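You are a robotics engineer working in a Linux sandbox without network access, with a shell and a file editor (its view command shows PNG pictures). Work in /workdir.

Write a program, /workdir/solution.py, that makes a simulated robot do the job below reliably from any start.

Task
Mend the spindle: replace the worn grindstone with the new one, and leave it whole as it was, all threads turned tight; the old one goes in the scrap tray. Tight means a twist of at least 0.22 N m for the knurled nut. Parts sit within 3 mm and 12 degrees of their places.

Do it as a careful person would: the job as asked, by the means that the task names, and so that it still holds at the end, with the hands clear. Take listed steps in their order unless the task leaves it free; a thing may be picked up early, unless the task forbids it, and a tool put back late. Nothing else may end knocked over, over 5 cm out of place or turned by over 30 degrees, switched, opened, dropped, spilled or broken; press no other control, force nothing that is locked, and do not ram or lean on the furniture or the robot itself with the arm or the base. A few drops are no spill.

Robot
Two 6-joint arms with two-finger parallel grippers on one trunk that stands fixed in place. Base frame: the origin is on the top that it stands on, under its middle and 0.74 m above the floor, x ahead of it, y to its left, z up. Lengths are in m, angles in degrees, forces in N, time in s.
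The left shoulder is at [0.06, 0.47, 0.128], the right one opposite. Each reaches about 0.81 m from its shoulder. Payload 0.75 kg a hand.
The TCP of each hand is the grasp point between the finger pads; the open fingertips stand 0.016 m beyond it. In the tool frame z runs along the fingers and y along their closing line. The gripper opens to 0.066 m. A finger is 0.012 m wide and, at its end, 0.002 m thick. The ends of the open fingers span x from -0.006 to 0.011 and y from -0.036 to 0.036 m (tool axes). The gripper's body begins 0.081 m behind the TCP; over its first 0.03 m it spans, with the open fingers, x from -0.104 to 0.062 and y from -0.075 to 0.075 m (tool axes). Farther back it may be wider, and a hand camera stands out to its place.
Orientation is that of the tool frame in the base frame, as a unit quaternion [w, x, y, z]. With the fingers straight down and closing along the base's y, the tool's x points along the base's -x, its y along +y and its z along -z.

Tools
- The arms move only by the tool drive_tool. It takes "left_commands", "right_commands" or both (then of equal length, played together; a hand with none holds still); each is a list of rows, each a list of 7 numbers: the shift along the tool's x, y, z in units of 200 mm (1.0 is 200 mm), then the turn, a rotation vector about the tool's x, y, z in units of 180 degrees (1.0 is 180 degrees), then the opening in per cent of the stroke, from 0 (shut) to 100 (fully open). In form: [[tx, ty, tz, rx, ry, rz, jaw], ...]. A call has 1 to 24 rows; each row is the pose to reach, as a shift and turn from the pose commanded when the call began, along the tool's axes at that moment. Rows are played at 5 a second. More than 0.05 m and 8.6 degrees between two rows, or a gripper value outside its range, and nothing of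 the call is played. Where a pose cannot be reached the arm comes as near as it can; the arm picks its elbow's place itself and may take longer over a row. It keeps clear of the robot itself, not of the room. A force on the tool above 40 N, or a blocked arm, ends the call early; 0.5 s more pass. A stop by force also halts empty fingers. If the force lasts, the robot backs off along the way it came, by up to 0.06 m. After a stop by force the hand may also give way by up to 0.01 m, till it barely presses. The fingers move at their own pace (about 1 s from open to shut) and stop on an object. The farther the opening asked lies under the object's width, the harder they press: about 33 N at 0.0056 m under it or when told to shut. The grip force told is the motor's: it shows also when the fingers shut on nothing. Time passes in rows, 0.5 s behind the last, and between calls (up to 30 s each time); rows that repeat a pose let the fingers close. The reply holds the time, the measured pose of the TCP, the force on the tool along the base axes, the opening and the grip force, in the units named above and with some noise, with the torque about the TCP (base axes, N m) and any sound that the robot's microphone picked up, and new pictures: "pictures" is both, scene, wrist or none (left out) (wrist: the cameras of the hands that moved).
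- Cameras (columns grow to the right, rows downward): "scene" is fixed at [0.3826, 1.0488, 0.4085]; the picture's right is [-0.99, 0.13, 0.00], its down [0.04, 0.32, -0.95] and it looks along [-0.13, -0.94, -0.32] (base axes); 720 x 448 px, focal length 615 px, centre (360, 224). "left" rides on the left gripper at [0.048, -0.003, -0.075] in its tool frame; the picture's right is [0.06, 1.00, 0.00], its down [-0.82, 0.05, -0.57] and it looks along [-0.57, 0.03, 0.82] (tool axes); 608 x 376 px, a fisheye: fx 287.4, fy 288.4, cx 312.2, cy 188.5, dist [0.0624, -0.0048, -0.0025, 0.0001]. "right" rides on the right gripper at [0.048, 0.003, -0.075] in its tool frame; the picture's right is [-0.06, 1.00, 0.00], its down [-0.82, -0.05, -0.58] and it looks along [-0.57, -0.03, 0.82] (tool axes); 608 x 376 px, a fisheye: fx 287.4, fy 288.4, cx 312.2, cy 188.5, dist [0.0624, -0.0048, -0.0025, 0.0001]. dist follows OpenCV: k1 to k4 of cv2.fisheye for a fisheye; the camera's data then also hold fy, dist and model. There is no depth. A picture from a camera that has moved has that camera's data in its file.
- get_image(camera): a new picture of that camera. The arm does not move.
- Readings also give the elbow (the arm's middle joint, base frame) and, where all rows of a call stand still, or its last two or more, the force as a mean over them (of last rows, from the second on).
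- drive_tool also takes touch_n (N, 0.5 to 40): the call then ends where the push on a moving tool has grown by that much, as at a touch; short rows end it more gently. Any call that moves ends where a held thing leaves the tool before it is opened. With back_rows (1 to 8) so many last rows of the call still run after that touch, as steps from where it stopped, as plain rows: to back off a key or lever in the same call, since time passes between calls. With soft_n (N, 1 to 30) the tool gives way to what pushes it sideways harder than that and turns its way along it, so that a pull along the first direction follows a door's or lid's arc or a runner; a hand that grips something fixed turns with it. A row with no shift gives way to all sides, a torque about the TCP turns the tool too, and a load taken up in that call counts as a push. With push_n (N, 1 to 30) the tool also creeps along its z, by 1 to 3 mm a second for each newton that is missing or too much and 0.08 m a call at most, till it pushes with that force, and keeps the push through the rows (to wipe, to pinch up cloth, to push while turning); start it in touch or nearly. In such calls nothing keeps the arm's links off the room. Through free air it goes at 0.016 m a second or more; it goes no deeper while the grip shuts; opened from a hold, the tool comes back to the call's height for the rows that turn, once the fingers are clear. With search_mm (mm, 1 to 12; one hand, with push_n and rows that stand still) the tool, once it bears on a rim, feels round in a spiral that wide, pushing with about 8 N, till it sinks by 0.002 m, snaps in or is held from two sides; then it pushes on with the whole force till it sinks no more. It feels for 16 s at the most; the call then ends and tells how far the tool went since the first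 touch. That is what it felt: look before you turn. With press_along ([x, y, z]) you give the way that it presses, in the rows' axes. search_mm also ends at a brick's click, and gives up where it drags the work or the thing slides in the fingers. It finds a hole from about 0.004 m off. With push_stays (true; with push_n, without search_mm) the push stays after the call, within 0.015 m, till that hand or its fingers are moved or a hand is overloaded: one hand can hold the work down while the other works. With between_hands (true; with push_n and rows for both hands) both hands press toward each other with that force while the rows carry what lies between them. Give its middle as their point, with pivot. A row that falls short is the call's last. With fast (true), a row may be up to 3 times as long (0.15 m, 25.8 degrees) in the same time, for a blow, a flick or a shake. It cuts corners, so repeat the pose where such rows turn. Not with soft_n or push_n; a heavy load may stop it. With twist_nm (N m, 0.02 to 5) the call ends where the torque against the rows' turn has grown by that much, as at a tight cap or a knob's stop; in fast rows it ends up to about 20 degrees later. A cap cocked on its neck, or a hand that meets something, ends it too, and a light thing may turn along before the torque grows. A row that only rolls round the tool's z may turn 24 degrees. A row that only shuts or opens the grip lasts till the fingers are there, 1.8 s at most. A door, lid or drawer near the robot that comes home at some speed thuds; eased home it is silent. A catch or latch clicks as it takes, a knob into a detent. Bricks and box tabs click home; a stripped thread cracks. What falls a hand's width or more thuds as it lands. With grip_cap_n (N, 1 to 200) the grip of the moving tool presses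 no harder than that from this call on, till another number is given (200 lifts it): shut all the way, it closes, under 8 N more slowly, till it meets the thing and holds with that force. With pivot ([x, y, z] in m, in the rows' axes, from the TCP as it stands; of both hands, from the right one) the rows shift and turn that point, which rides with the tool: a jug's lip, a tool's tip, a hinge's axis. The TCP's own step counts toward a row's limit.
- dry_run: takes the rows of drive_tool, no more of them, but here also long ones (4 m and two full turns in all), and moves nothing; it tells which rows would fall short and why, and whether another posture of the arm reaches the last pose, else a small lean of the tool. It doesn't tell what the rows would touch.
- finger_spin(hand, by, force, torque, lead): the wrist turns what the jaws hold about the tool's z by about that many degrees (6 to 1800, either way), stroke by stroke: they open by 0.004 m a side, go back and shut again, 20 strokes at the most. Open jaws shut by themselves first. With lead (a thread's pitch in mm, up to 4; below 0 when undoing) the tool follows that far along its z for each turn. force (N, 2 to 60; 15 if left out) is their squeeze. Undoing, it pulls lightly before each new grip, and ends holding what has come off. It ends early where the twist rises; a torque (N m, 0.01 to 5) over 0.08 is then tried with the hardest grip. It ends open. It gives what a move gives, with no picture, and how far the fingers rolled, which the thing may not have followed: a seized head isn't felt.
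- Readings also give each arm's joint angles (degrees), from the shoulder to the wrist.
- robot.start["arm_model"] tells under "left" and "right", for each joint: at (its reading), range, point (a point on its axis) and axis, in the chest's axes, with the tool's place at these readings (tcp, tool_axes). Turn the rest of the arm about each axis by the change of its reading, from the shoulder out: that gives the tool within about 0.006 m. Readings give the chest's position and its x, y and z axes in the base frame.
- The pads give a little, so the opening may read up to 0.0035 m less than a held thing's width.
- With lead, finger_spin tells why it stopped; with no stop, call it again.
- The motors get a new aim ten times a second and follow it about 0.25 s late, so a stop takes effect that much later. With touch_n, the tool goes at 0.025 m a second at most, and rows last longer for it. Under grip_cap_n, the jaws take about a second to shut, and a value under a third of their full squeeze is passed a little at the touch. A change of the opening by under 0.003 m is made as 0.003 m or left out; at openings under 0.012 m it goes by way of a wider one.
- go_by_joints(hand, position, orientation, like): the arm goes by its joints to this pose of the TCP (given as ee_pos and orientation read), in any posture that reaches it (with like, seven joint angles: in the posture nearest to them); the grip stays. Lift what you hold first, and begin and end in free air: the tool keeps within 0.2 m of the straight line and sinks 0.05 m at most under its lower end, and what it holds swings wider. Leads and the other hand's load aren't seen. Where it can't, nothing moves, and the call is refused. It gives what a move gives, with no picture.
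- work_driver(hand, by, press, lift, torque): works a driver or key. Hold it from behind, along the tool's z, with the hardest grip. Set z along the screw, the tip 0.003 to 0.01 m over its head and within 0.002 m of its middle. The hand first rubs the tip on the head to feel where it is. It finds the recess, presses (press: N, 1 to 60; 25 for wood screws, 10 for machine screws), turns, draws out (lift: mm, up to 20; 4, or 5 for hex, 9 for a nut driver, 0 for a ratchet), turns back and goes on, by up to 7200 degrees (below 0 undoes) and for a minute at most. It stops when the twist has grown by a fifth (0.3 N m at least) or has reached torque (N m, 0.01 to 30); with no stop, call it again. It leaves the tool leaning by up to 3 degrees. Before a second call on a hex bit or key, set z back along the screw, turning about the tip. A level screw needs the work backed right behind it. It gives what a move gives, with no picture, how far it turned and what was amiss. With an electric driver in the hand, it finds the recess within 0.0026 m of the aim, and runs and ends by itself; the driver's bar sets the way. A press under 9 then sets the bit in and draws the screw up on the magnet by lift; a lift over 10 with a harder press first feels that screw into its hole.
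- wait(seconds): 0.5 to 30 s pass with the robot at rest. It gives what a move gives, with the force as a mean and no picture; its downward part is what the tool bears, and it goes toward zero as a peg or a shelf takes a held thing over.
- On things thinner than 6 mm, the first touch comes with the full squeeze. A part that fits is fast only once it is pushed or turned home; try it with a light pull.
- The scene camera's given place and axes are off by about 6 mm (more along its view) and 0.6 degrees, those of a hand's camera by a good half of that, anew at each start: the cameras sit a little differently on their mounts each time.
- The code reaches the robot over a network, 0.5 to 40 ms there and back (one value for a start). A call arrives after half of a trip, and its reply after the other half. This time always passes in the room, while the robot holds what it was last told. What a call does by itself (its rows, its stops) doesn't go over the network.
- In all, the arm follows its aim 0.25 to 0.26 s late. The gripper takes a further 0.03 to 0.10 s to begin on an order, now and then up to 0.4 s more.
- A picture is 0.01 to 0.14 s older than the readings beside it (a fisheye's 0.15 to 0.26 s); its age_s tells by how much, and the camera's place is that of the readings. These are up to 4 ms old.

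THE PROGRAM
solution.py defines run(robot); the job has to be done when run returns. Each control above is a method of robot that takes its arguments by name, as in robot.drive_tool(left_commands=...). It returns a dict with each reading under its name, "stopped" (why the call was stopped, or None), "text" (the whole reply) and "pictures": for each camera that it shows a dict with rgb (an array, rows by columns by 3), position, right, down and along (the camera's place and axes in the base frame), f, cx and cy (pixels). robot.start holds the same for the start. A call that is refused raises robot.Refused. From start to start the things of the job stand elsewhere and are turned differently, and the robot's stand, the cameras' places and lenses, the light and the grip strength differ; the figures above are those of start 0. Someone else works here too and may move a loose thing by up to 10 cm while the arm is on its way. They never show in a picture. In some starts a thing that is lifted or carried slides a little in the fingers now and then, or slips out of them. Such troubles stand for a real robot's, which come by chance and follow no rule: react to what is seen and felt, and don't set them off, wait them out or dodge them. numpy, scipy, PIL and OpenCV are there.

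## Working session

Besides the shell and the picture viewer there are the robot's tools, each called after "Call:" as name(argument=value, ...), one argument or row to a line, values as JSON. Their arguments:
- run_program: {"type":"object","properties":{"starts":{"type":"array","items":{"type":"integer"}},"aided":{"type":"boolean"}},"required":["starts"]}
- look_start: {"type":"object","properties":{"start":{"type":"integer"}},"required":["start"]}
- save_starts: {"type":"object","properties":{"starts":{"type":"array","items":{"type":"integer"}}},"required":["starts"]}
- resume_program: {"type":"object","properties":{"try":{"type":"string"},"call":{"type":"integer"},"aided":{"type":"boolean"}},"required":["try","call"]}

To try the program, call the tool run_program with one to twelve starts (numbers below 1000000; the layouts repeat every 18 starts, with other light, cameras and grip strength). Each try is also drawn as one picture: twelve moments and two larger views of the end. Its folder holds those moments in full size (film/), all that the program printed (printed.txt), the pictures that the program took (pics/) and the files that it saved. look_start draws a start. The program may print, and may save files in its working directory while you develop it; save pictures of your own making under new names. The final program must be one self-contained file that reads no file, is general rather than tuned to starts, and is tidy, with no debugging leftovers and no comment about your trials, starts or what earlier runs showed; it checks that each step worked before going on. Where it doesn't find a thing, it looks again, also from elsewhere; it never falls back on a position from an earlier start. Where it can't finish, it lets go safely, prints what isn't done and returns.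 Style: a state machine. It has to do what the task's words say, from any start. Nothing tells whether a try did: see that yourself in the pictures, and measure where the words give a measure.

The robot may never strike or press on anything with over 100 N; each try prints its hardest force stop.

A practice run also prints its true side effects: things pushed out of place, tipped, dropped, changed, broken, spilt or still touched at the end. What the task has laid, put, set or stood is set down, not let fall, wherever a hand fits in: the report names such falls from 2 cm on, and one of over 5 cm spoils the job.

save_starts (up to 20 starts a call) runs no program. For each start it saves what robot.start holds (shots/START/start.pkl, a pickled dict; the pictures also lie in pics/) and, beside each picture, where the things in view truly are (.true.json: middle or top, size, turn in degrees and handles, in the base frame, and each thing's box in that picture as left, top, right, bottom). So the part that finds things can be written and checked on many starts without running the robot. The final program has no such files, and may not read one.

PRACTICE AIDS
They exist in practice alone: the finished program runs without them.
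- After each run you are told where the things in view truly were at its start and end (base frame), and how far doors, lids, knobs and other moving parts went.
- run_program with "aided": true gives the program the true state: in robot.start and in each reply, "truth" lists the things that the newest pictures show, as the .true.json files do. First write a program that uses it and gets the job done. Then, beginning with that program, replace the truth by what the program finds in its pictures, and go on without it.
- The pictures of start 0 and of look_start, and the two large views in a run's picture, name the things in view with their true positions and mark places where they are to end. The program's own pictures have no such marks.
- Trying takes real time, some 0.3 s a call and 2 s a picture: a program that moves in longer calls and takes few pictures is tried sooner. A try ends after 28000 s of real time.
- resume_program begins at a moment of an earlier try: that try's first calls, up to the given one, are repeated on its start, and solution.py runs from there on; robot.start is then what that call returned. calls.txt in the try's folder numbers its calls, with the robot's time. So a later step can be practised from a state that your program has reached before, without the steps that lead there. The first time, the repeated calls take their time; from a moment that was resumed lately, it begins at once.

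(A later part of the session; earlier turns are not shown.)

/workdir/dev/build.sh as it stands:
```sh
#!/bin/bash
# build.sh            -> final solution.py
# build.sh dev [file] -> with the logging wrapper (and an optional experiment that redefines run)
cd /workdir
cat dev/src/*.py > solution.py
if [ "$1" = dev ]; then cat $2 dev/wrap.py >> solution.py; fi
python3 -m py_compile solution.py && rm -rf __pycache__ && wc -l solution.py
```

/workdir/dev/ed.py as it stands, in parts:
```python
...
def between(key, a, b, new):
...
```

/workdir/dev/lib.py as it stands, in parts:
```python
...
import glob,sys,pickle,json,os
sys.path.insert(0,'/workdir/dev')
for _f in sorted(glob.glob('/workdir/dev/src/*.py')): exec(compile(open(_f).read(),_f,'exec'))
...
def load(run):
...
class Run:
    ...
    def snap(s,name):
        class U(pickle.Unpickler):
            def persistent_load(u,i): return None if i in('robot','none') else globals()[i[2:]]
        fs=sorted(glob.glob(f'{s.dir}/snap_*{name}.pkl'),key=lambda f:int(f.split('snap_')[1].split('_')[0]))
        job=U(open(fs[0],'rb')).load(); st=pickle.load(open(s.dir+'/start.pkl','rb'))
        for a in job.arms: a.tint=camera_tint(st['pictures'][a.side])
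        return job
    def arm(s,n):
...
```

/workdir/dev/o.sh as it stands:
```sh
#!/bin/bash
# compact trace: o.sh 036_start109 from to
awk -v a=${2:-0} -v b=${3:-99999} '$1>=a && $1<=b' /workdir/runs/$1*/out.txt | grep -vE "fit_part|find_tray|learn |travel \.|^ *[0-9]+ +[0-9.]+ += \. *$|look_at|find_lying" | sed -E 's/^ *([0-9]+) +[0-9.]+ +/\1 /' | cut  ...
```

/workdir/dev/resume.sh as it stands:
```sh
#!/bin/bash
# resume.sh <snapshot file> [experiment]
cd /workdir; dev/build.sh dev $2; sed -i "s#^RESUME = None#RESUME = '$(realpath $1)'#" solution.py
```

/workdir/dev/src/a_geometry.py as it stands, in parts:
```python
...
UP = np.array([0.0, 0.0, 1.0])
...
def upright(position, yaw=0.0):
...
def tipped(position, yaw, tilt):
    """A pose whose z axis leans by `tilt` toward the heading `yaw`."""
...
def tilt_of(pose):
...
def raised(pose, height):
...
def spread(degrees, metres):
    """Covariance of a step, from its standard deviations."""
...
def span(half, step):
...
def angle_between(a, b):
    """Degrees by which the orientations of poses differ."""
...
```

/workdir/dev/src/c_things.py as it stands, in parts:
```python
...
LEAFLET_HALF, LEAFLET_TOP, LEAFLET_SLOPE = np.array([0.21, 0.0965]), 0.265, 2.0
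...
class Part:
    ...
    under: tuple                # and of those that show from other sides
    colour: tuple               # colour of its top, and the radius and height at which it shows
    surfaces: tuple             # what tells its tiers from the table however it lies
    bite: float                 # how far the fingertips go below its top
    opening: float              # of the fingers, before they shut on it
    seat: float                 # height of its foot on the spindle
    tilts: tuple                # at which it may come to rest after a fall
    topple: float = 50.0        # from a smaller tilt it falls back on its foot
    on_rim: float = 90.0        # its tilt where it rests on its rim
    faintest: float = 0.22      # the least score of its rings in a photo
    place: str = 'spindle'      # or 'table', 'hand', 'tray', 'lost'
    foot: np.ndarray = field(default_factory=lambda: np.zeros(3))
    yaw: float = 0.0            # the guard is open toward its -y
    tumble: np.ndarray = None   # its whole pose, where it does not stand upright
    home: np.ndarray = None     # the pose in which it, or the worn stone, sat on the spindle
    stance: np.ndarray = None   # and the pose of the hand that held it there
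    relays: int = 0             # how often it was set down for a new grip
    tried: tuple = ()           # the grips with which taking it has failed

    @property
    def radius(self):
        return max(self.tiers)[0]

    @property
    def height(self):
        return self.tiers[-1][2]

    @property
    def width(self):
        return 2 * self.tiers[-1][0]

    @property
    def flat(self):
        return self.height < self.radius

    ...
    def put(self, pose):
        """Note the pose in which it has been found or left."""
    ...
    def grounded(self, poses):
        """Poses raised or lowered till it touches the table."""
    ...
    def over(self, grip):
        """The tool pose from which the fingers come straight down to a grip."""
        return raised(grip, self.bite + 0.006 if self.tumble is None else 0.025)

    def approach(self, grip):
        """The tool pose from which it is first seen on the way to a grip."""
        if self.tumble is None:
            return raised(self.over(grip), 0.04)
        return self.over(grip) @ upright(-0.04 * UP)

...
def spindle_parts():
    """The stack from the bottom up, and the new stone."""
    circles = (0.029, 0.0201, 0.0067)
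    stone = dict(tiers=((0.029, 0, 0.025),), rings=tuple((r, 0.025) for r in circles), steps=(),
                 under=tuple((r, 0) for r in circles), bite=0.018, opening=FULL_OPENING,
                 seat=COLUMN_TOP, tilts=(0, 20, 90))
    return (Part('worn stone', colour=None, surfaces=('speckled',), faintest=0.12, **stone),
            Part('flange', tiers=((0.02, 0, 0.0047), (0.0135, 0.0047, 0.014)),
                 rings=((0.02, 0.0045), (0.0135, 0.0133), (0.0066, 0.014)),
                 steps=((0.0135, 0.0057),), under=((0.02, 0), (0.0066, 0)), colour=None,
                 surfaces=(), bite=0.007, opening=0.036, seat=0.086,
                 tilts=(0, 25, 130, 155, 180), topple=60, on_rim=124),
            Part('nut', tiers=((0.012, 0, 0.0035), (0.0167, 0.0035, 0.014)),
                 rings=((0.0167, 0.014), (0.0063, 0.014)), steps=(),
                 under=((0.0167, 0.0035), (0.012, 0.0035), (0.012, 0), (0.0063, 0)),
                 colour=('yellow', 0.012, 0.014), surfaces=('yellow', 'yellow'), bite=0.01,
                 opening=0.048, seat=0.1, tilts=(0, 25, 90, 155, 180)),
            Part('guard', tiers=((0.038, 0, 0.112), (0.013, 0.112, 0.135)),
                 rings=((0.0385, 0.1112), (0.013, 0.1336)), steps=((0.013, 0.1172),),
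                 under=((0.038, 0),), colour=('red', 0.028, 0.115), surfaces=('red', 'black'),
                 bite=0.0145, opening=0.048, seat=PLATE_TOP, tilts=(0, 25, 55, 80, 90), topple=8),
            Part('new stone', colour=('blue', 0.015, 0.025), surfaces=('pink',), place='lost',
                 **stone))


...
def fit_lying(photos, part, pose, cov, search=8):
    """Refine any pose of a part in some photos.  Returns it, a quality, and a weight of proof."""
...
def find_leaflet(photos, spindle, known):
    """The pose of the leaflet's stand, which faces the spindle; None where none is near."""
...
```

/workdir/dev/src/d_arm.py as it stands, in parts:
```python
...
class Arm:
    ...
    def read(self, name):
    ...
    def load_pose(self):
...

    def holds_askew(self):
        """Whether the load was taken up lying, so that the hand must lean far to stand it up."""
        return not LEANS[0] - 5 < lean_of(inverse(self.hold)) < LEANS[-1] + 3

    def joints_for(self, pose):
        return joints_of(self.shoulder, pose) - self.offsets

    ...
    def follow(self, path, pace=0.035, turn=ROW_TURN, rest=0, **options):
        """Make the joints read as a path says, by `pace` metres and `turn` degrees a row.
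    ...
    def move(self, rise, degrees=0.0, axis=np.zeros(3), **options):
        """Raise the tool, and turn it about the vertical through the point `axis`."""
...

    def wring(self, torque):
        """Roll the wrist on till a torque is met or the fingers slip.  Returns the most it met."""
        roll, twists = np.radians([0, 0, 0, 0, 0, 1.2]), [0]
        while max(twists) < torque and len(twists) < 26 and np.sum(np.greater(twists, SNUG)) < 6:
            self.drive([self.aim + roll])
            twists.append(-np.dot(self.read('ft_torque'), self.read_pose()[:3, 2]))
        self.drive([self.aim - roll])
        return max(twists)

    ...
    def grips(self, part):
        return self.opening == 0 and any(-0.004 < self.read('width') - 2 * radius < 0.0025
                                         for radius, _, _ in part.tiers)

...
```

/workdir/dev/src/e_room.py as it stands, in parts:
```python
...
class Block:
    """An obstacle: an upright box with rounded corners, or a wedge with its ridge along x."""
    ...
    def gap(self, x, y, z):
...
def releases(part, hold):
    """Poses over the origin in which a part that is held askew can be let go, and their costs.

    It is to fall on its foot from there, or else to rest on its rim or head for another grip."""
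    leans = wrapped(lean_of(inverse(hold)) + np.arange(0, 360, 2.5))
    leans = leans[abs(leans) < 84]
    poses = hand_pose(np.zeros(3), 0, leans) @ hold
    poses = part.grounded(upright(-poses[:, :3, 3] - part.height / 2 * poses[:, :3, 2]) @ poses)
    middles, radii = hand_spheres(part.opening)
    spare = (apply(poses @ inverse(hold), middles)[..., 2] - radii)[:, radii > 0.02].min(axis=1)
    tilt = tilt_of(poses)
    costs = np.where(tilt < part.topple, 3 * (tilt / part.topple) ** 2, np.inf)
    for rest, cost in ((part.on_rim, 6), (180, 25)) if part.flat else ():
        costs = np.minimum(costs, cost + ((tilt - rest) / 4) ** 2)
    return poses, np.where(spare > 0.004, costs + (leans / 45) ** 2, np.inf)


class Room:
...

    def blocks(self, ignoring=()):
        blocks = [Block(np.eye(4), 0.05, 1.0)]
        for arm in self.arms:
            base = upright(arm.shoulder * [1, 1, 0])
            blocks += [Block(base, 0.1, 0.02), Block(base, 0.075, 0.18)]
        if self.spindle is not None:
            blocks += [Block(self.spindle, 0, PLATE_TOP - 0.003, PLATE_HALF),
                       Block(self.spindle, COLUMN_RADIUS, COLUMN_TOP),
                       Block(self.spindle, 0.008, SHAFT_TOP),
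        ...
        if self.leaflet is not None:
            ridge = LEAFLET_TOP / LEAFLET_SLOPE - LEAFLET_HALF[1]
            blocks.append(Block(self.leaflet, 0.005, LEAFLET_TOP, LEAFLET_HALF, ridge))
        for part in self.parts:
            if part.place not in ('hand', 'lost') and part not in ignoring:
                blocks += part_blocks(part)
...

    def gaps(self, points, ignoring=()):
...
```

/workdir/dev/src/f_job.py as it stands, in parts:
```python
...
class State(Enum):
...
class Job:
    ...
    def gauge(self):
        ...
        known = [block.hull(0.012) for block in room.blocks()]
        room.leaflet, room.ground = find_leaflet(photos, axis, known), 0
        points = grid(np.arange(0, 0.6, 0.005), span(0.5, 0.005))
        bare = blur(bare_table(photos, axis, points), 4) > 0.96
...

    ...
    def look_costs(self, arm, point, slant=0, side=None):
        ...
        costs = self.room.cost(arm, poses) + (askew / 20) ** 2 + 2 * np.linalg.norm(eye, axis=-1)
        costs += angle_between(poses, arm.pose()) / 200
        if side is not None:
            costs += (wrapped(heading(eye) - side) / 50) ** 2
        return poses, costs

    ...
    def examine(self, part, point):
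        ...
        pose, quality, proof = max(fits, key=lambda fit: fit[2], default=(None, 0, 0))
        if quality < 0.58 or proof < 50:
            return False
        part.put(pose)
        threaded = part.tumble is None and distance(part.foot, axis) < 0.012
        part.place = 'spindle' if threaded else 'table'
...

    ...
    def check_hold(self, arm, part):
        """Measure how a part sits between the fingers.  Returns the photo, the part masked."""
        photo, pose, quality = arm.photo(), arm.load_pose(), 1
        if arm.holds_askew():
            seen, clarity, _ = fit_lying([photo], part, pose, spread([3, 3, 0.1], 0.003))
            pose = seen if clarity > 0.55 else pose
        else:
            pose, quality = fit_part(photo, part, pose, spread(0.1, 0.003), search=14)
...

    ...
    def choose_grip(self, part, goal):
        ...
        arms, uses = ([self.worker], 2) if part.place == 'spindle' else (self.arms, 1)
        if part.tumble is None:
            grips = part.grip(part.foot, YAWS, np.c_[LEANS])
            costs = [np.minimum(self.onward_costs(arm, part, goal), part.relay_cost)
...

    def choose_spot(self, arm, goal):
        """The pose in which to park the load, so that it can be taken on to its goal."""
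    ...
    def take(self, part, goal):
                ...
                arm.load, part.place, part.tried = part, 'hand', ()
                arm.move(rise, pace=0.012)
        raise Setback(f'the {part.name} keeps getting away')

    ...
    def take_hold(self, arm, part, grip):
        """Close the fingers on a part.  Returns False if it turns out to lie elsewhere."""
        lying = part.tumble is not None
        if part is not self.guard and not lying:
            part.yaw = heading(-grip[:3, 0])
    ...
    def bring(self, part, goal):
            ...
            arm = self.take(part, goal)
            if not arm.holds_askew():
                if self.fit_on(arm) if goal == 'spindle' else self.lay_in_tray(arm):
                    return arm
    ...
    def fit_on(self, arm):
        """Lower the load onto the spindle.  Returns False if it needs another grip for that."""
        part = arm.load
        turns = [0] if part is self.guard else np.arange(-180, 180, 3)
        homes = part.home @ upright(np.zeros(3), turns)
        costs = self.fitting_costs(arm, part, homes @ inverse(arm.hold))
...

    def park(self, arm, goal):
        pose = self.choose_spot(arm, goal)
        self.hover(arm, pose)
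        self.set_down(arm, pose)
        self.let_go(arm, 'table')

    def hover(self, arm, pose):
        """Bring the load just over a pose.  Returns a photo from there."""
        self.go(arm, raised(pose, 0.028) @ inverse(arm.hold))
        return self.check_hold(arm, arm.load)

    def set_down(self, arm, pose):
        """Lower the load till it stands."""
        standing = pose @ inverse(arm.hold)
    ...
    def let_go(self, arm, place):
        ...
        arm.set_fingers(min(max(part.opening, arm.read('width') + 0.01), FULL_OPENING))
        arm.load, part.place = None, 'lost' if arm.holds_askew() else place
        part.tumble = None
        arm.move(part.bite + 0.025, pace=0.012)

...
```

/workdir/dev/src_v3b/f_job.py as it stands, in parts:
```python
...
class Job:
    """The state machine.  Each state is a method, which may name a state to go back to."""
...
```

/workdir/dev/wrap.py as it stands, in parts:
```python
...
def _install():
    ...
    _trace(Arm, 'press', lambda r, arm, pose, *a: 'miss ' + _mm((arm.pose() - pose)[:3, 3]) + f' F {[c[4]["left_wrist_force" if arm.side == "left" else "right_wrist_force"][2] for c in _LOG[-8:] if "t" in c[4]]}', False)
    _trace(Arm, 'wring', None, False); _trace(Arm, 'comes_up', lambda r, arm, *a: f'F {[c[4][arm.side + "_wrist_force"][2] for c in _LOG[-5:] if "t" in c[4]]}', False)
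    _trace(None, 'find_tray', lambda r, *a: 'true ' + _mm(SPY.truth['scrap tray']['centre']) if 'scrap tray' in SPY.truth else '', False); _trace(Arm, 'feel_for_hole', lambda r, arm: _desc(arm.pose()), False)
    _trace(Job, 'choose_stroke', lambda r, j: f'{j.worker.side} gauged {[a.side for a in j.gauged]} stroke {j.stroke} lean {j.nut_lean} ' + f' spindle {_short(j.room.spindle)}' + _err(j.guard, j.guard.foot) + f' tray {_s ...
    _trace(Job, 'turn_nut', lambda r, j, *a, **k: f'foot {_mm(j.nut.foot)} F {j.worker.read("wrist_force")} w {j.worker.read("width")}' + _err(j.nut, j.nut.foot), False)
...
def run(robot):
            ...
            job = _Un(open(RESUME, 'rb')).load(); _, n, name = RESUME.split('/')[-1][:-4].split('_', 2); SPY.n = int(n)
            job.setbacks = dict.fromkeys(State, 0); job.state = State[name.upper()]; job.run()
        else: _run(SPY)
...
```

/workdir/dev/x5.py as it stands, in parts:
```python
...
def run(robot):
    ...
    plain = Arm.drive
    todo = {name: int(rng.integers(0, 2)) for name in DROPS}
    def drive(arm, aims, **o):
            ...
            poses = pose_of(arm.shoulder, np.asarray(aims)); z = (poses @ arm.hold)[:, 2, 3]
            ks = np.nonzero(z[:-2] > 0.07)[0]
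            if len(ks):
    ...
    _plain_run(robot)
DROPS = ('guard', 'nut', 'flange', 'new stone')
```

View /workdir/view/m.png

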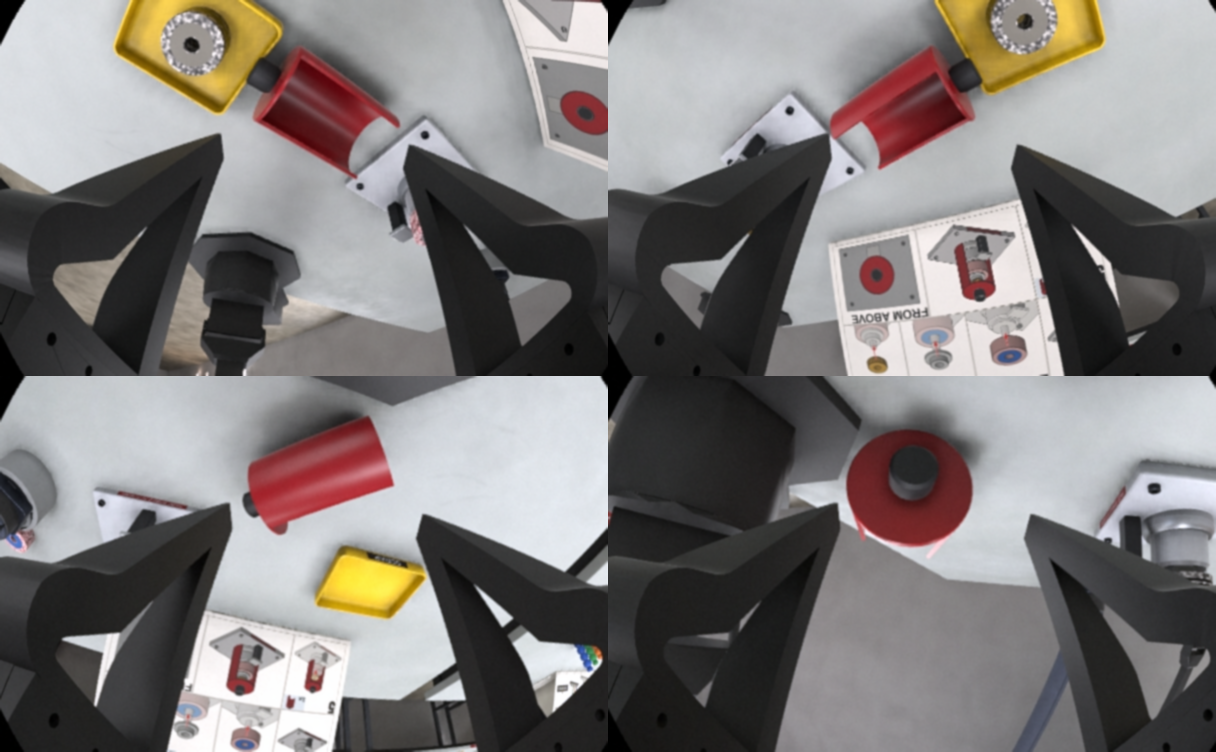

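```bash
cd /workdir; python3 - <<'EOF'
import sys,re; sys.path.insert(0,'/workdir/dev'); from ed import *
between('d','    def holds_askew(self):','    def joints_for(self, pose):','')
sub('d','''    def wring(self, torque):''','''    def drag(self, shift):
        """Draw the load along the table in a light grip, so that it swivels over its rim."""
        self.follow([self.joints_for(upright(shift) @ self.pose())], pace=0.005, grip_cap_n=10)
        self.drive([self.aim], grip_cap_n=200)

    def wring(self, torque):''')
sub('d',"-0.004 < self.read('width')","-0.006 < self.read('width')")
sub('c',"    on_rim: float = 90.0        # its tilt where it rests on its rim\n","")
sub('c',"topple=60, on_rim=124),","topple=60),")
sub('c','''    @property
    def pose(self):
        return upright(self.foot, self.yaw) if self.tumble is None else self.tumble
''','''    @property
    def tumbled(self):
        return self.tumble is not None

    @property
    def pose(self):
        return self.tumble if self.tumbled else upright(self.foot, self.yaw)
''')
sub('c',"self.bite + 0.006 if self.tumble is None else 0.025","0.025 if self.tumbled else self.bite + 0.006")
sub('c','''        if self.tumble is None:
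            return raised(self.over(grip), 0.04)
        return self.over(grip) @ upright(-0.04 * UP)''','''        if self.tumbled:
            return self.over(grip) @ upright(-0.04 * UP)
        return raised(self.over(grip), 0.04)''')
sub('e',"((part.on_rim, 6), (180, 25))","((90, 6), (180, 25))")
sub('e',"    if part.tumble is None:\n","    if not part.tumbled:\n")
sub('e','''            ridge = LEAFLET_TOP / LEAFLET_SLOPE - LEAFLET_HALF[1]
            blocks.append(Block(self.leaflet, 0.005, LEAFLET_TOP, LEAFLET_HALF, ridge))
''','''            blocks.append(self.leaflet)
''')
sub('e','''    def blocks(self, ignoring=()):''','''    def place_leaflet(self, pose):
        ridge, self.ground = LEAFLET_TOP / LEAFLET_SLOPE - LEAFLET_HALF[1], 0
        if pose is not None:
            self.leaflet = Block(pose, 0.005, LEAFLET_TOP, LEAFLET_HALF, ridge)

    def blocks(self, ignoring=()):''')
sub('f',"        room.leaflet, room.ground = find_leaflet(photos, axis, known), 0\n","        room.place_leaflet(find_leaflet(photos, axis, known))\n")
sub('f','''        costs += angle_between(poses, arm.pose()) / 200
''','''        costs += angle_between(poses, arm.pose()) / 200
        sight = point + np.multiply.outer(np.linspace(0.15, 0.7, 6), eye)
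        costs += 2 * (self.room.gaps(sight).min(axis=0) < 0.01)
''')
sub('f','''        if quality < 0.58 or proof < 50:
            return False
        part.put(pose)
''','''        needed = 0.72 if part is self.nut else 0.58     # the tray has the colour of the nut
        leaflet = self.room.leaflet
        if quality < needed or proof < 50 or (leaflet and leaflet.gap(*pose[:3, 3]) < 0.01):
            return False
        part.put(max(pose, part.grounded(pose), key=lambda each: each[2, 3]))
''')
sub('f','''        if arm.holds_askew():
            seen, clarity, _ = fit_lying([photo], part, pose, spread([3, 3, 0.1], 0.003))
            pose = seen if clarity > 0.55 else pose
''','''        if part.tumbled:
            swings = tipped(np.zeros(3), 0, [0] if part.flat else span(72, 8))
            fits = [fit_lying([photo], part, guess, spread([3, 3, 0.1], 0.003))
                    for guess in arm.pose() @ swings @ arm.hold]
            seen, clarity, _ = max(fits, key=lambda fit: fit[2])
            pose = seen if clarity > 0.55 else pose
''')
sub('f',"        if arm.holds_askew():\n            stances","        if part.tumbled:\n            stances")
sub('f',"            if not arm.holds_askew():\n","            if not part.tumbled:\n")
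sub('f','''                arm.move(rise, pace=0.012)
''','''                arm.move(rise + part.height * part.tumbled, pace=0.012)
                if part.tumbled:
                    self.check_hold(arm, part)
''')
between('f','    def park(self, arm, goal):','    def hover(self, arm, pose):','''    def park(self, arm, goal):
        part = arm.load
        for _ in range(3):
            pose, hold = self.choose_spot(arm, goal), arm.hold
            self.hover(arm, pose)
            if angle_between(hold, arm.hold) < 8:
                break
        self.set_down(arm, pose)
        if part is self.flange and part.topple < tilt_of(pose) < 120:
            arm.drag(-0.022 * pose[:3, 2] * [1, 1, 0])
        self.let_go(arm, 'table')

''')
sub('f','''        part = arm.load
        part.put(arm.load_pose())
''','''        part, place = arm.load, 'lost' if arm.load.tumbled else place
        part.put(arm.load_pose())
''')
sub('f','''        arm.load, part.place = None, 'lost' if arm.holds_askew() else place
        part.tumble = None
''','''        arm.load, part.place, part.tumble = None, place, None
''')
p='/workdir/dev/src/f_job.py'; s=open(p).read()
s=s.replace("        lying = part.tumble is not None\n","        lying = part.tumbled\n")
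s=re.sub(r'(\w+)\.tumble is not None',r'\1.tumbled',s); s=re.sub(r'(\w+)\.tumble is None',r'not \1.tumbled',s)
open(p,'w').write(s)
EOF
grep -n "tumbled\|askew" dev/src/f_job.py dev/x5.py dev/t_*.py | cut -c1-150; grep -n leaflet dev/wrap.py dev/t_*.py dev/lib.py | cut -c1-120
```

```text
dev/src/f_job.py:230:        if distance(guard.foot, spindle[:3, 3]) > 0.006 or turned > 12 or guard.tumbled:
dev/src/f_job.py:252:        askew = np.degrees(np.arctan2(distance(eye, [0, 0]), eye[..., 2])) - slant
dev/src/f_job.py:253:        costs = self.room.cost(arm, poses) + (askew / 20) ** 2 + 2 * np.linalg.norm(eye, axis=-1)
dev/src/f_job.py:289:        if part.tumbled:
dev/src/f_job.py:350:        threaded = not part.tumbled and distance(part.foot, axis) < 0.012
dev/src/f_job.py:364:            if guard.tumbled:
dev/src/f_job.py:380:        if part.tumbled:
dev/src/f_job.py:408:        worn.place = 'tray' if inside.all() and not worn.tumbled else 'table'
dev/src/f_job.py:448:        if not part.tumbled:
dev/src/f_job.py:453:            grips = part.tumbled_grips()
dev/src/f_job.py:473:        if part.tumbled:
dev/src/f_job.py:498:            if part.place == 'table' and not part.tumbled and part.foot[2] < PLATE_TOP - 0.003:
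dev/src/f_job.py:535:                arm.move(rise + part.height * part.tumbled, pace=0.012)
dev/src/f_job.py:536:                if part.tumbled:
dev/src/f_job.py:547:        lying = part.tumbled
dev/src/f_job.py:582:            if not part.tumbled:
dev/src/f_job.py:670:        part, place = arm.load, 'lost' if arm.load.tumbled else place
dev/x5.py:10:        if arm.load and arm.load.name in todo and len(aims) > 8 and not arm.holds_askew() and _sys._getframe(2).f_code.co_name == 'travel
dev/wrap.py:91:    _trace(Job, 'choose_stroke', lambda r, j: f'{j.worker.side} gauged {[a.side for a in j.gauged]} strok
dev/t_11.py:6:print(j.room.tray[:3,3],j.room.leaflet[:3,3],j.new.foot)
dev/t_leaf.py:14:    t0=time.time(); L=find_leaflet(ph,S[:3,3],known); t=T.get('leaflet'); o=f'{s} {time.time()-t0:.1f}s
dev/t_leaf2.py:7:    views,S,T=D[s]; p=Photo.__new__(Photo); p.__dict__=views[k][2]; t=T['leaflet']
dev/t_plan.py:15:    r.spindle=P('wheel guard'); r.tray=P('scrap tray'); r.leaflet=P('leaflet') if 'leaflet' in T else u
```

```bash
cd /workdir; sed -i 's/not arm.holds_askew()/not arm.load.tumbled/' dev/x5.py
sed -i 's/leaflet {_short(j.room.leaflet)}/leaflet {_short(j.room.leaflet and j.room.leaflet.pose)}/; s/            job.setbacks = dict.fromkeys(State, 0);/            if isinstance(job.room.leaflet, np.ndarray): job.room.place_leaflet(job.room.leaflet)\n            job.setbacks = dict.fromkeys(State, 0);/' dev/wrap.py
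sed -i "s/_trace(Arm, 'wring', None, False);/_trace(Arm, 'wring', None, False); _trace(Arm, 'drag', lambda r, arm, *a: f\"F {arm.read('wrist_force')} w {arm.read('width')} true {_mid(arm.load)}\", False);/" dev/wrap.py
sed -i 's/^        return job$/        if isinstance(job.room.leaflet,np.ndarray): job.room.place_leaflet(job.room.leaflet)\n        return job/' dev/lib.py
sed -n 15p dev/t_plan.py | cut -c1-250; ls runs/036_start108/snap* | sed 's/.*snap_//' | sort -n | head -22 | tr '\n' ' '; ls runs/036_start119/snap* | sed 's/.*snap_//' | sort -n | tr '\n' ' '; dev/o.sh 036_start108 392 470 | grep -E "put|choose|check_hold|lower" | head -12
```

```text
    r.spindle=P('wheel guard'); r.tray=P('scrap tray'); r.leaflet=P('leaflet') if 'leaflet' in T else upright([.43,.02,0],-135); r.ground=0
0_survey.pkl 21_gauge.pkl 28_guard_off.pkl 43_recover.pkl 45_guard_off.pkl 82_recover.pkl 84_guard_off.pkl 90_nut_off.pkl 201_flange_off.pkl 237_worn_out.pkl 272_new_in.pkl 290_recover.pkl 292_new_in.pkl 379_flange_on.pkl 394_recover.pkl 396_flange_on.pkl 658_recover.pkl 659_flange_on.pkl 895_recover.pkl 896_flange_on.pkl 1137_recover.pkl 1138_flange_on.pkl 0_survey.pkl 22_gauge.pkl 30_guard_off.pkl 45_recover.pkl 47_guard_off.pkl 102_guard_off.pkl 102_recover.pkl 112_guard_off.pkl 112_recover.pkl 122_guard_off.pkl 122_recover.pkl 132_guard_off.pkl 132_recover.pkl 139_leave.pkl 139_recover.pkl 396 put flange (251.8,179.8,86.0)@-110 = None tilt 0 to 0 mid (251.8,179.8,93.0) true (148.0,278.0,15.0) tilt 124
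408 put flange (175.7,270.8,14.3) y180/l1 = None tilt 179 to 35 mid (175.7,270.9,7.3) true (171.0,268.0,7.0) tilt 180
408 choose_grip flange spindle = (left, (176.1,270.5,20.4) y-30/l-10) 
422 lower left (175.4,270.3,20.8) y-30/l-11 5 = False miss (0.2,-0.1,-0.4) F [0.0, -1.5, 3.3]
424 check_hold left flange = . hold (0.4,0.1,4.8) w 0.0381 tip 178.4 err(4.7,1.6,14.9) tilt 180 yaw 73.0
425 choose_spot left spindle = (381.0,505.6,19.0) y-55/l-45 
428 check_hold left flange = . hold (-1.2,0.1,4.0) w 0.0381 tip 124.2 err(3.3,8.4,30.0) tilt 123 yaw 177.0
438 lower left (381.5,507.6,4.7) y80/l45 5 = True miss (0.8,-0.0,19.5) F [-6.5, -2.1, 9.1]
438 put flange (381.9,505.6,20.5) y-55/l-46 = None tilt 125 to -100 mid (380.9,499.9,16.5) true (378.0,497.0,15.0) tilt 124
448 put flange (378.0,486.9,14.0) y180/l-1 = None tilt 179 to 150 mid (377.9,486.9,7.0) true (376.0,486.0,7.0) tilt 180
448 choose_grip flange spindle = (left, (375.4,494.1,18.1) y110/l30) 
462 lower left (375.2,495.6,20.6) y110/l30 5 = False miss (0.1,0.1,0.3) F [1.4, 1.2, 1.4]
```

```bash
cd /workdir; sed -i "15s/r.leaflet=P('leaflet') if 'leaflet' in T else upright(\[.43,.02,0\],-135); r.ground=0/r.place_leaflet(P('leaflet') if 'leaflet' in T else upright([.43,.02,0],-135))/" dev/t_plan.py
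cat > dev/x7.py <<'EOF'


def _stop(self):
    return State.DONE
Job.nut_on = Job.nut_off = _stop
EOF
dev/resume.sh runs/036_start108/snap_396_flange_on.pkl dev/x7.py
```

```text
2185 solution.py
```

Call:
resume_program(
  try="runs/036_start108",
  call=396,
  aided=true,
)

```text
start 108: the program ran to its end; ended at 1041 s after 360 calls; force stops 1, the hardest at 40 N; side effects: none; picture: runs/038_start108/film.png
truly, at the start (base frame, m): new grindstone middle [0.165, 0.057, 0.013], turned 56.0 degrees; clamp flange middle [0.247, 0.177, 0.093], turned -135.0 degrees; knurled nut middle [0.247, 0.177, 0.107], turned -135.0 degrees; wheel guard middle [0.248, 0.177, 0.08], turned -135.0 degrees; worn grindstone middle [0.247, 0.177, 0.074], turned -135.0 degrees; scrap tray top [0.453, 0.396, 0.004], turned -135.0 degrees; scrap tray middle [0.453, 0.396, 0.011], turned -135.0 degrees; leaflet middle [0.398, 0.029, 0.133], turned -136.0 degrees
truly, at the end (base frame, m): new grindstone middle [0.248, 0.177, 0.074], turned 95.0 degrees; clamp flange middle [0.248, 0.177, 0.093], turned -65.0 degrees; knurled nut middle [0.336, 0.277, 0.007], turned -126.0 degrees; wheel guard middle [0.211, 0.423, 0.068], turned 164.0 degrees; worn grindstone middle [0.454, 0.396, 0.017], turned -95.0 degrees; scrap tray top [0.453, 0.396, 0.004], turned -135.0 degrees; scrap tray middle [0.453, 0.396, 0.011], turned -135.0 degrees
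673 Trouble while trying to fit the flange: no hand gets the flange to the spindle
calls 756 t 1040.7 real 739 from 16:05:09 cpu 129
```

```bash
cd /workdir; dev/o.sh 038_start108 396 760 170 | grep -E "put|choose|check_hold|drag|Trouble" | cut -c1-150 | head -60
```

```text
396 put flange (251.8,179.8,86.0)@-110 = None tilt 0 to 0 mid (251.8,179.8,93.0) true (148.0,278.0,15.0) tilt 124
408 put flange (175.5,270.7,14.1) y-180/l0 = None tilt 180 to 7 mid (175.6,270.7,7.1) true (171.0,268.0,7.0) tilt 180
408 choose_grip flange spindle = (left, (176.0,270.4,20.2) y-30/l-10) 
424 check_hold left flange = . hold (0.6,-0.1,4.9) w 0.0378 tip 178.8 err(4.3,2.4,15.3) tilt 180 yaw 74.0
426 check_hold left flange = . hold (0.6,-0.1,4.9) w 0.0378 tip 179.2 err(4.5,2.0,14.9) tilt 180 yaw 74.0
426 choose_spot left spindle = (380.0,500.0,14.0) y180/l-0 
429 check_hold left flange = . hold (0.8,0.0,4.8) w 0.0378 tip 178.9 err(2.0,1.4,17.1) tilt 180 yaw 74.0
439 put flange (379.9,500.7,16.5) y180/l0 = None tilt 180 to -47 mid (379.9,500.6,9.5) true (378.0,500.0,7.0) tilt 180
449 put flange (379.0,500.6,14.8) y-0/l0 = None tilt 180 to 152 mid (379.0,500.6,7.8) true (378.0,500.0,7.0) tilt 180
449 choose_grip flange spindle = (left, (379.0,509.0,18.3) y90/l35) 
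465 check_hold left flange = . hold (4.4,0.1,5.9) w 0.0381 tip 177.3 err(1.6,2.3,17.2) tilt 180 yaw 75.0
467 check_hold left flange = . hold (4.3,0.6,5.9) w 0.0381 tip 172.5 err(1.4,2.9,17.0) tilt 179 yaw 74.0
467 choose_spot left spindle = (375.0,504.7,20.5) y-133/l-1 
469 check_hold left flange = . hold (6.6,-0.2,6.1) w 0.0381 tip 97.4 err(-4.0,5.5,28.1) tilt 94 yaw -114.0
480 drag left (-15.8,14.8,0.0) = None F [4.5, 0.3, -2.4] w 0.0381 true  true (364.0,513.0,19.0) tilt 98
480 put flange (360.5,518.6,22.2) y-133/l-0 = None tilt 100 to -43 mid (365.5,513.9,20.9) true (364.0,513.0,19.0) tilt 98
490 put flange (382.3,498.4,14.4) y-91/l-2 = None tilt 178 to -127 mid (382.1,498.2,7.5) true (381.0,497.0,7.0) tilt 180
490 choose_grip flange spindle = (left, (375.2,502.8,18.0) y150/l35) 
507 check_hold left flange = . hold (6.4,-0.1,7.0) w 0.0391 tip 178.9 err(1.2,1.1,16.8) tilt 180 yaw -57.0
509 check_hold left flange = . hold (6.5,0.1,7.0) w 0.0391 tip 179.8 err(0.7,1.4,16.3) tilt 180 yaw -57.0
509 choose_spot left spindle = (381.4,506.8,20.0) y-10/l30 
512 check_hold left flange = . hold (8.2,0.1,7.6) w 0.0391 tip 94.0 err(3.5,9.2,31.1) tilt 92 yaw -7.0
522 drag left (4.5,21.5,0.0) = None F [-4.7, -3.2, -0.5] w 0.0391 true  true (383.0,519.0,20.0) tilt 91
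522 put flange (387.2,528.2,23.6) y-11/l30 = None tilt 92 to -102 mid (385.7,521.3,23.3) true (383.0,519.0,20.0) tilt 91
532 put flange (371.8,489.3,14.5) y0/l1 = None tilt 178 to -104 mid (371.8,489.1,7.5) true (370.0,489.0,7.0) tilt 180
532 choose_grip flange spindle = (left, (366.5,495.9,17.9) y131/l36) 
552 check_hold left flange = . hold (6.3,0.4,6.4) w 0.0391 tip 177.3 err(0.8,1.9,16.5) tilt 180 yaw 42.0
554 check_hold left flange = . hold (6.7,0.2,6.3) w 0.0391 tip 179.6 err(1.1,1.4,16.6) tilt 180 yaw 42.0
554 choose_spot left spindle = (381.4,506.9,19.9) y168/l40 
557 check_hold left flange = . hold (8.7,0.3,6.6) w 0.0391 tip 90.4 err(4.1,9.0,23.9) tilt 90 yaw 169.0
567 drag left (4.5,21.5,0.0) = None F [-2.4, -3.8, -0.3] w 0.0391 true  true (381.0,521.0,20.0) tilt 89
567 put flange (385.4,530.0,23.6)@-11 = None tilt 90 to -102 mid (384.0,523.1,23.7) true (381.0,521.0,20.0) tilt 89
577 put flange (375.8,492.2,14.2) y179/l-0 = None tilt 179 to -108 mid (375.8,492.1,7.2) true (374.0,492.0,7.0) tilt 180
577 choose_grip flange spindle = (left, (374.4,500.5,17.6) y100/l36) 
592 put flange (429.6,566.4,14.3) y-90/l-1 = None tilt 179 to -114 mid (429.6,566.3,7.3) true (428.0,566.0,7.0) tilt 180
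592 choose_grip flange spindle = (left, (433.9,573.7,17.6) y60/l36) 
610 check_hold left flange = . hold (6.3,-0.1,5.8) w 0.0384 tip 178.3 err(3.1,2.8,18.6) tilt 180 yaw 168.0
612 check_hold left flange = . hold (5.9,-0.1,6.2) w 0.0384 tip 177.4 err(3.3,2.6,18.9) tilt 179 yaw 168.0
612 choose_spot left spindle = (374.6,504.4,20.0) y-133/l60 
614 check_hold left flange = . hold (8.0,-0.1,6.0) w 0.0384 tip 93.8 err(-3.8,4.8,27.6) tilt 92 yaw 50.0
625 drag left (-17.1,13.8,0.0) = None F [3.5, 2.6, -3.6] w 0.0381 true  true (362.0,513.0,21.0) tilt 90
625 put flange (358.5,518.2,22.7) y-133/l60 = None tilt 92 to -39 mid (364.0,513.8,22.4) true (362.0,513.0,21.0) tilt 90
635 put flange (387.4,493.7,14.1) y0/l-0 = None tilt 179 to -70 mid (387.4,493.7,7.1) true (386.0,493.0,7.0) tilt 180
635 choose_grip flange spindle = (left, (385.9,502.0,17.6) y100/l36) 
657 check_hold left flange = . hold (5.6,0.2,7.8) w 0.0391 tip 178.1 err(1.3,2.6,17.4) tilt 180 yaw 66.0
659 check_hold left flange = . hold (5.5,0.2,8.1) w 0.0391 tip 179.8 err(0.9,2.1,16.8) tilt 179 yaw 65.0
659 choose_spot left spindle = (374.6,504.4,19.9) y-130/l10 
661 check_hold left flange = . hold (7.6,0.2,8.1) w 0.0391 tip 95.0 err(-4.2,5.0,30.7) tilt 93 yaw -124.0
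671 drag left (-17.0,14.0,0.0) = None F [3.4, 2.6, -3.7] w 0.0391 true  true (362.0,513.0,20.0) tilt 88
671 put flange (357.8,518.3,21.9) y-130/l10 = None tilt 92 to -39 mid (363.2,513.9,21.6) true (362.0,513.0,20.0) tilt 88
673 Trouble while trying to fit the flange: no hand gets the flange to the spindle
681 put flange (389.0,485.6,14.4) y0/l0 = None tilt 179 to -98 mid (389.0,485.5,7.4) true (388.0,485.0,7.0) tilt 180
681 choose_grip flange spindle = (left, (386.2,493.5,17.8) y110/l36) 
697 check_hold left flange = . hold (6.1,0.3,7.3) w 0.0391 tip 177.9 err(1.9,1.6,17.2) tilt 180 yaw -101.0
699 check_hold left flange = . hold (6.3,-0.1,7.2) w 0.0391 tip 179.7 err(1.0,2.2,16.9) tilt 180 yaw -101.0
699 choose_spot left spindle = (374.6,504.5,20.0) y-130/l20 
701 check_hold left flange = . hold (8.3,-0.1,7.2) w 0.0391 tip 92.9 err(-3.9,5.8,30.2) tilt 91 yaw 51.0
712 drag left (-16.9,14.1,0.0) = None F [3.3, 1.0, -2.5] w 0.0391 true  true (362.0,511.0,22.0) tilt 67
712 put flange (358.0,516.5,20.8) y-130/l20 = None tilt 90 to -40 mid (363.3,512.0,20.8) true (362.0,511.0,22.0) tilt 67
722 put flange (349.5,524.2,0.2)@0 = None tilt 1 to -151 mid (349.5,524.2,7.2) true (347.0,525.0,7.0) tilt 0
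```

```bash
cd /workdir; python3 - <<'EOF'
import sys,re; sys.path.insert(0,'/workdir/dev'); from ed import *
sub('f',"arm.drag(-0.022 * pose[:3, 2] * [1, 1, 0])","arm.drag(-pose[:3, 2])")
between('d',"    def drag(self, shift):","    def wring(self, torque):",'''    def drag(self, way):
        """Draw the load along the table in a light grip, so that it swivels over its rim."""
        shifts = np.outer([0, 0.02], way * [1, 1, 0]) - np.outer([0.007, 0.011], UP)
        self.follow(self.joints_for(upright(shifts) @ self.pose()), pace=0.005, grip_cap_n=12)
        self.drive([self.aim], grip_cap_n=200)

''')
EOF
dev/resume.sh runs/036_start108/snap_396_flange_on.pkl dev/x7.py
```

```text
2186 solution.py
```

Call:
resume_program(
  try="runs/036_start108",
  call=396,
  aided=true,
)

```text
start 108: the program ran to its end; ended at 698 s after 126 calls; force stops 0; side effects: none; picture: runs/039_start108/film.png
truly, at the start (base frame, m): new grindstone middle [0.165, 0.057, 0.013], turned 56.0 degrees; clamp flange middle [0.247, 0.177, 0.093], turned -135.0 degrees; knurled nut middle [0.247, 0.177, 0.107], turned -135.0 degrees; wheel guard middle [0.248, 0.177, 0.08], turned -135.0 degrees; worn grindstone middle [0.247, 0.177, 0.074], turned -135.0 degrees; scrap tray top [0.453, 0.396, 0.004], turned -135.0 degrees; scrap tray middle [0.453, 0.396, 0.011], turned -135.0 degrees; leaflet middle [0.398, 0.029, 0.133], turned -136.0 degrees
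truly, at the end (base frame, m): new grindstone middle [0.248, 0.177, 0.074], turned 95.0 degrees; clamp flange middle [0.247, 0.176, 0.093], turned 92.0 degrees; knurled nut middle [0.336, 0.277, 0.007], turned -126.0 degrees; wheel guard middle [0.211, 0.423, 0.068], turned 164.0 degrees; worn grindstone middle [0.454, 0.396, 0.017], turned -95.0 degrees; scrap tray top [0.453, 0.396, 0.004], turned -135.0 degrees; scrap tray middle [0.453, 0.396, 0.011], turned -135.0 degrees
calls 522 t 698.2 real 242 from 16:18:57 cpu 42
```

```bash
cd /workdir; dev/o.sh 039_start108 446 760 170 | grep -E "put|drag|Trouble|lower" | cut -c1-150 | head -30
```

```text
448 put flange (379.3,501.0,14.2) y-0/l-0 = None tilt 180 to -55 mid (379.3,500.9,7.2) true (379.0,500.0,7.0) tilt 180
462 lower left (380.0,510.6,20.7) y90/l36 5 = False miss (0.6,1.5,0.2) F [1.4, 0.7, 2.4]
477 lower left (374.0,505.3,13.5) y-42/l-52 5 = True miss (1.6,0.6,19.5) F [-1.7, -0.6, 6.0]
479 drag left (-739.4,667.6,87.1) = None F [4.7, 1.5, 9.8] w 0.0381 true  true (370.0,510.0,21.0) tilt 71
479 put flange (366.0,516.2,16.3) y-132/l1 = None tilt 94 to -42 mid (371.1,511.5,15.9) true (370.0,510.0,21.0) tilt 71
489 put flange (354.5,525.9,0.5)@-0 = None tilt 1 to -72 mid (354.5,525.9,7.5) true (353.0,526.0,7.0) tilt 0
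499 lower left (356.6,528.1,25.0) y10/l-0 5 = False miss (0.2,-0.1,-0.4) F [1.0, 0.3, 1.9]
516 lower left (252.9,178.2,98.2) y-50/l0 5 = True miss (0.3,-0.2,11.8) F [-1.1, 1.5, 5.1]
516 put flange (251.8,179.9,89.9)@-50 = None tilt 0 to -144 mid (251.8,179.9,96.9) true (247.0,176.0,93.0) tilt 0
```

```bash
cd /workdir; sed -i 's/np.outer(\[0, 0.02\], way/np.outer([0, 0.028], way/; s/grip_cap_n=12/grip_cap_n=10/' dev/src/d_arm.py
dev/resume.sh runs/036_start119/snap_47_guard_off.pkl dev/x7.py
```

```text
2186 solution.py
```

Call:
resume_program(
  try="runs/036_start119",
  call=47,
  aided=true,
)

```text
start 119: the program ran to its end; ended at 168 s after 47 calls; force stops 0; side effects: none; picture: runs/040_start119/film.png
truly, at the start (base frame, m): new grindstone middle [0.029, -0.114, 0.013], turned -49.0 degrees; clamp flange middle [0.177, 0.106, 0.093], turned -135.0 degrees; wheel guard middle [0.177, 0.106, 0.08], turned -135.0 degrees; worn grindstone middle [0.177, 0.106, 0.074], turned -135.0 degrees; scrap tray top [0.382, 0.325, 0.004], turned -135.0 degrees; scrap tray middle [0.382, 0.325, 0.011], turned -135.0 degrees; leaflet middle [0.435, 0.031, 0.133], turned -138.0 degrees
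truly, at the end (base frame, m): new grindstone middle [0.029, -0.114, 0.013], turned -49.0 degrees; clamp flange middle [0.177, 0.106, 0.093], turned -135.0 degrees; knurled nut middle [0.177, 0.106, 0.107], turned -135.0 degrees; wheel guard middle [0.182, 0.296, 0.068], turned 68.0 degrees; worn grindstone middle [0.177, 0.106, 0.074], turned -135.0 degrees; scrap tray top [0.382, 0.325, 0.004], turned -135.0 degrees; scrap tray middle [0.382, 0.325, 0.011], turned -135.0 degrees
calls 94 t 167.5 real 129 from 16:25:15 cpu 36
```

```bash
cd /workdir; dev/o.sh 040_start119 46 760 170 | grep -E "put|check_hold|Trouble|lower|choose" | cut -c1-150 | head -30
```

```text
53 put guard (187.1,405.4,43.6) y-95/l-87 = None tilt 93 to -92 mid (184.2,338.1,40.2) true (187.0,334.0,37.0) tilt 90
53 choose_grip guard table = (left, (181.4,276.0,43.8) y88/l-18) 
68 lower left (180.3,276.9,43.5) y86/l-15 5 = False miss (-1.0,0.5,0.4) F [-0.4, -0.5, 1.7]
70 check_hold left guard = . hold (-122.1,-1.3,40.1) w 0.0244 tip 90.1 err(4.4,72.0,48.1) tilt 90 yaw 176.0
72 check_hold left guard = . hold (-71.9,1.4,110.8) w 0.0244 tip 48.6 err(-0.5,57.6,37.1) tilt 47 yaw 110.0
72 choose_spot left spindle = (179.3,300.6,0.5)@-130 
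74 check_hold left guard = . hold (-70.5,-1.8,111.5) w 0.0244 tip 2.6 err(-2.9,1.5,1.5) tilt 3 yaw 68.0
84 lower left (179.5,296.7,114.3) y51/l31 5 = True miss (-0.1,-0.4,16.8) F [0.9, 2.1, 6.2]
84 put guard (179.1,299.4,-0.7)@-130 = None tilt 1 to -12 mid (179.1,299.4,66.8) true (184.0,295.0,68.0) tilt 1
93 put guard (182.1,297.3,0.3)@-0 = None tilt 0 to 73 mid (182.1,297.3,67.8) true (182.0,296.0,68.0) tilt 0
```

```bash
cd /workdir; python3 - <<'EOF'
s=open('dev/x5.py').read()
s=s.replace("for name in DROPS}","for name in rng.choice(DROPS, 2, replace=False, p=[.3, .25, .25, .1, .1]).tolist()}").replace("DROPS = ('guard', 'nut', 'flange', 'new stone')","DROPS = ('guard', 'nut', 'flange', 'new stone', 'worn stone')").replace("z[:-2] > 0.07","z[:-2] > 0.06")
open('dev/x5.py','w').write(s)
EOF
dev/build.sh dev dev/x5.py
```

```text
2209 solution.py
```

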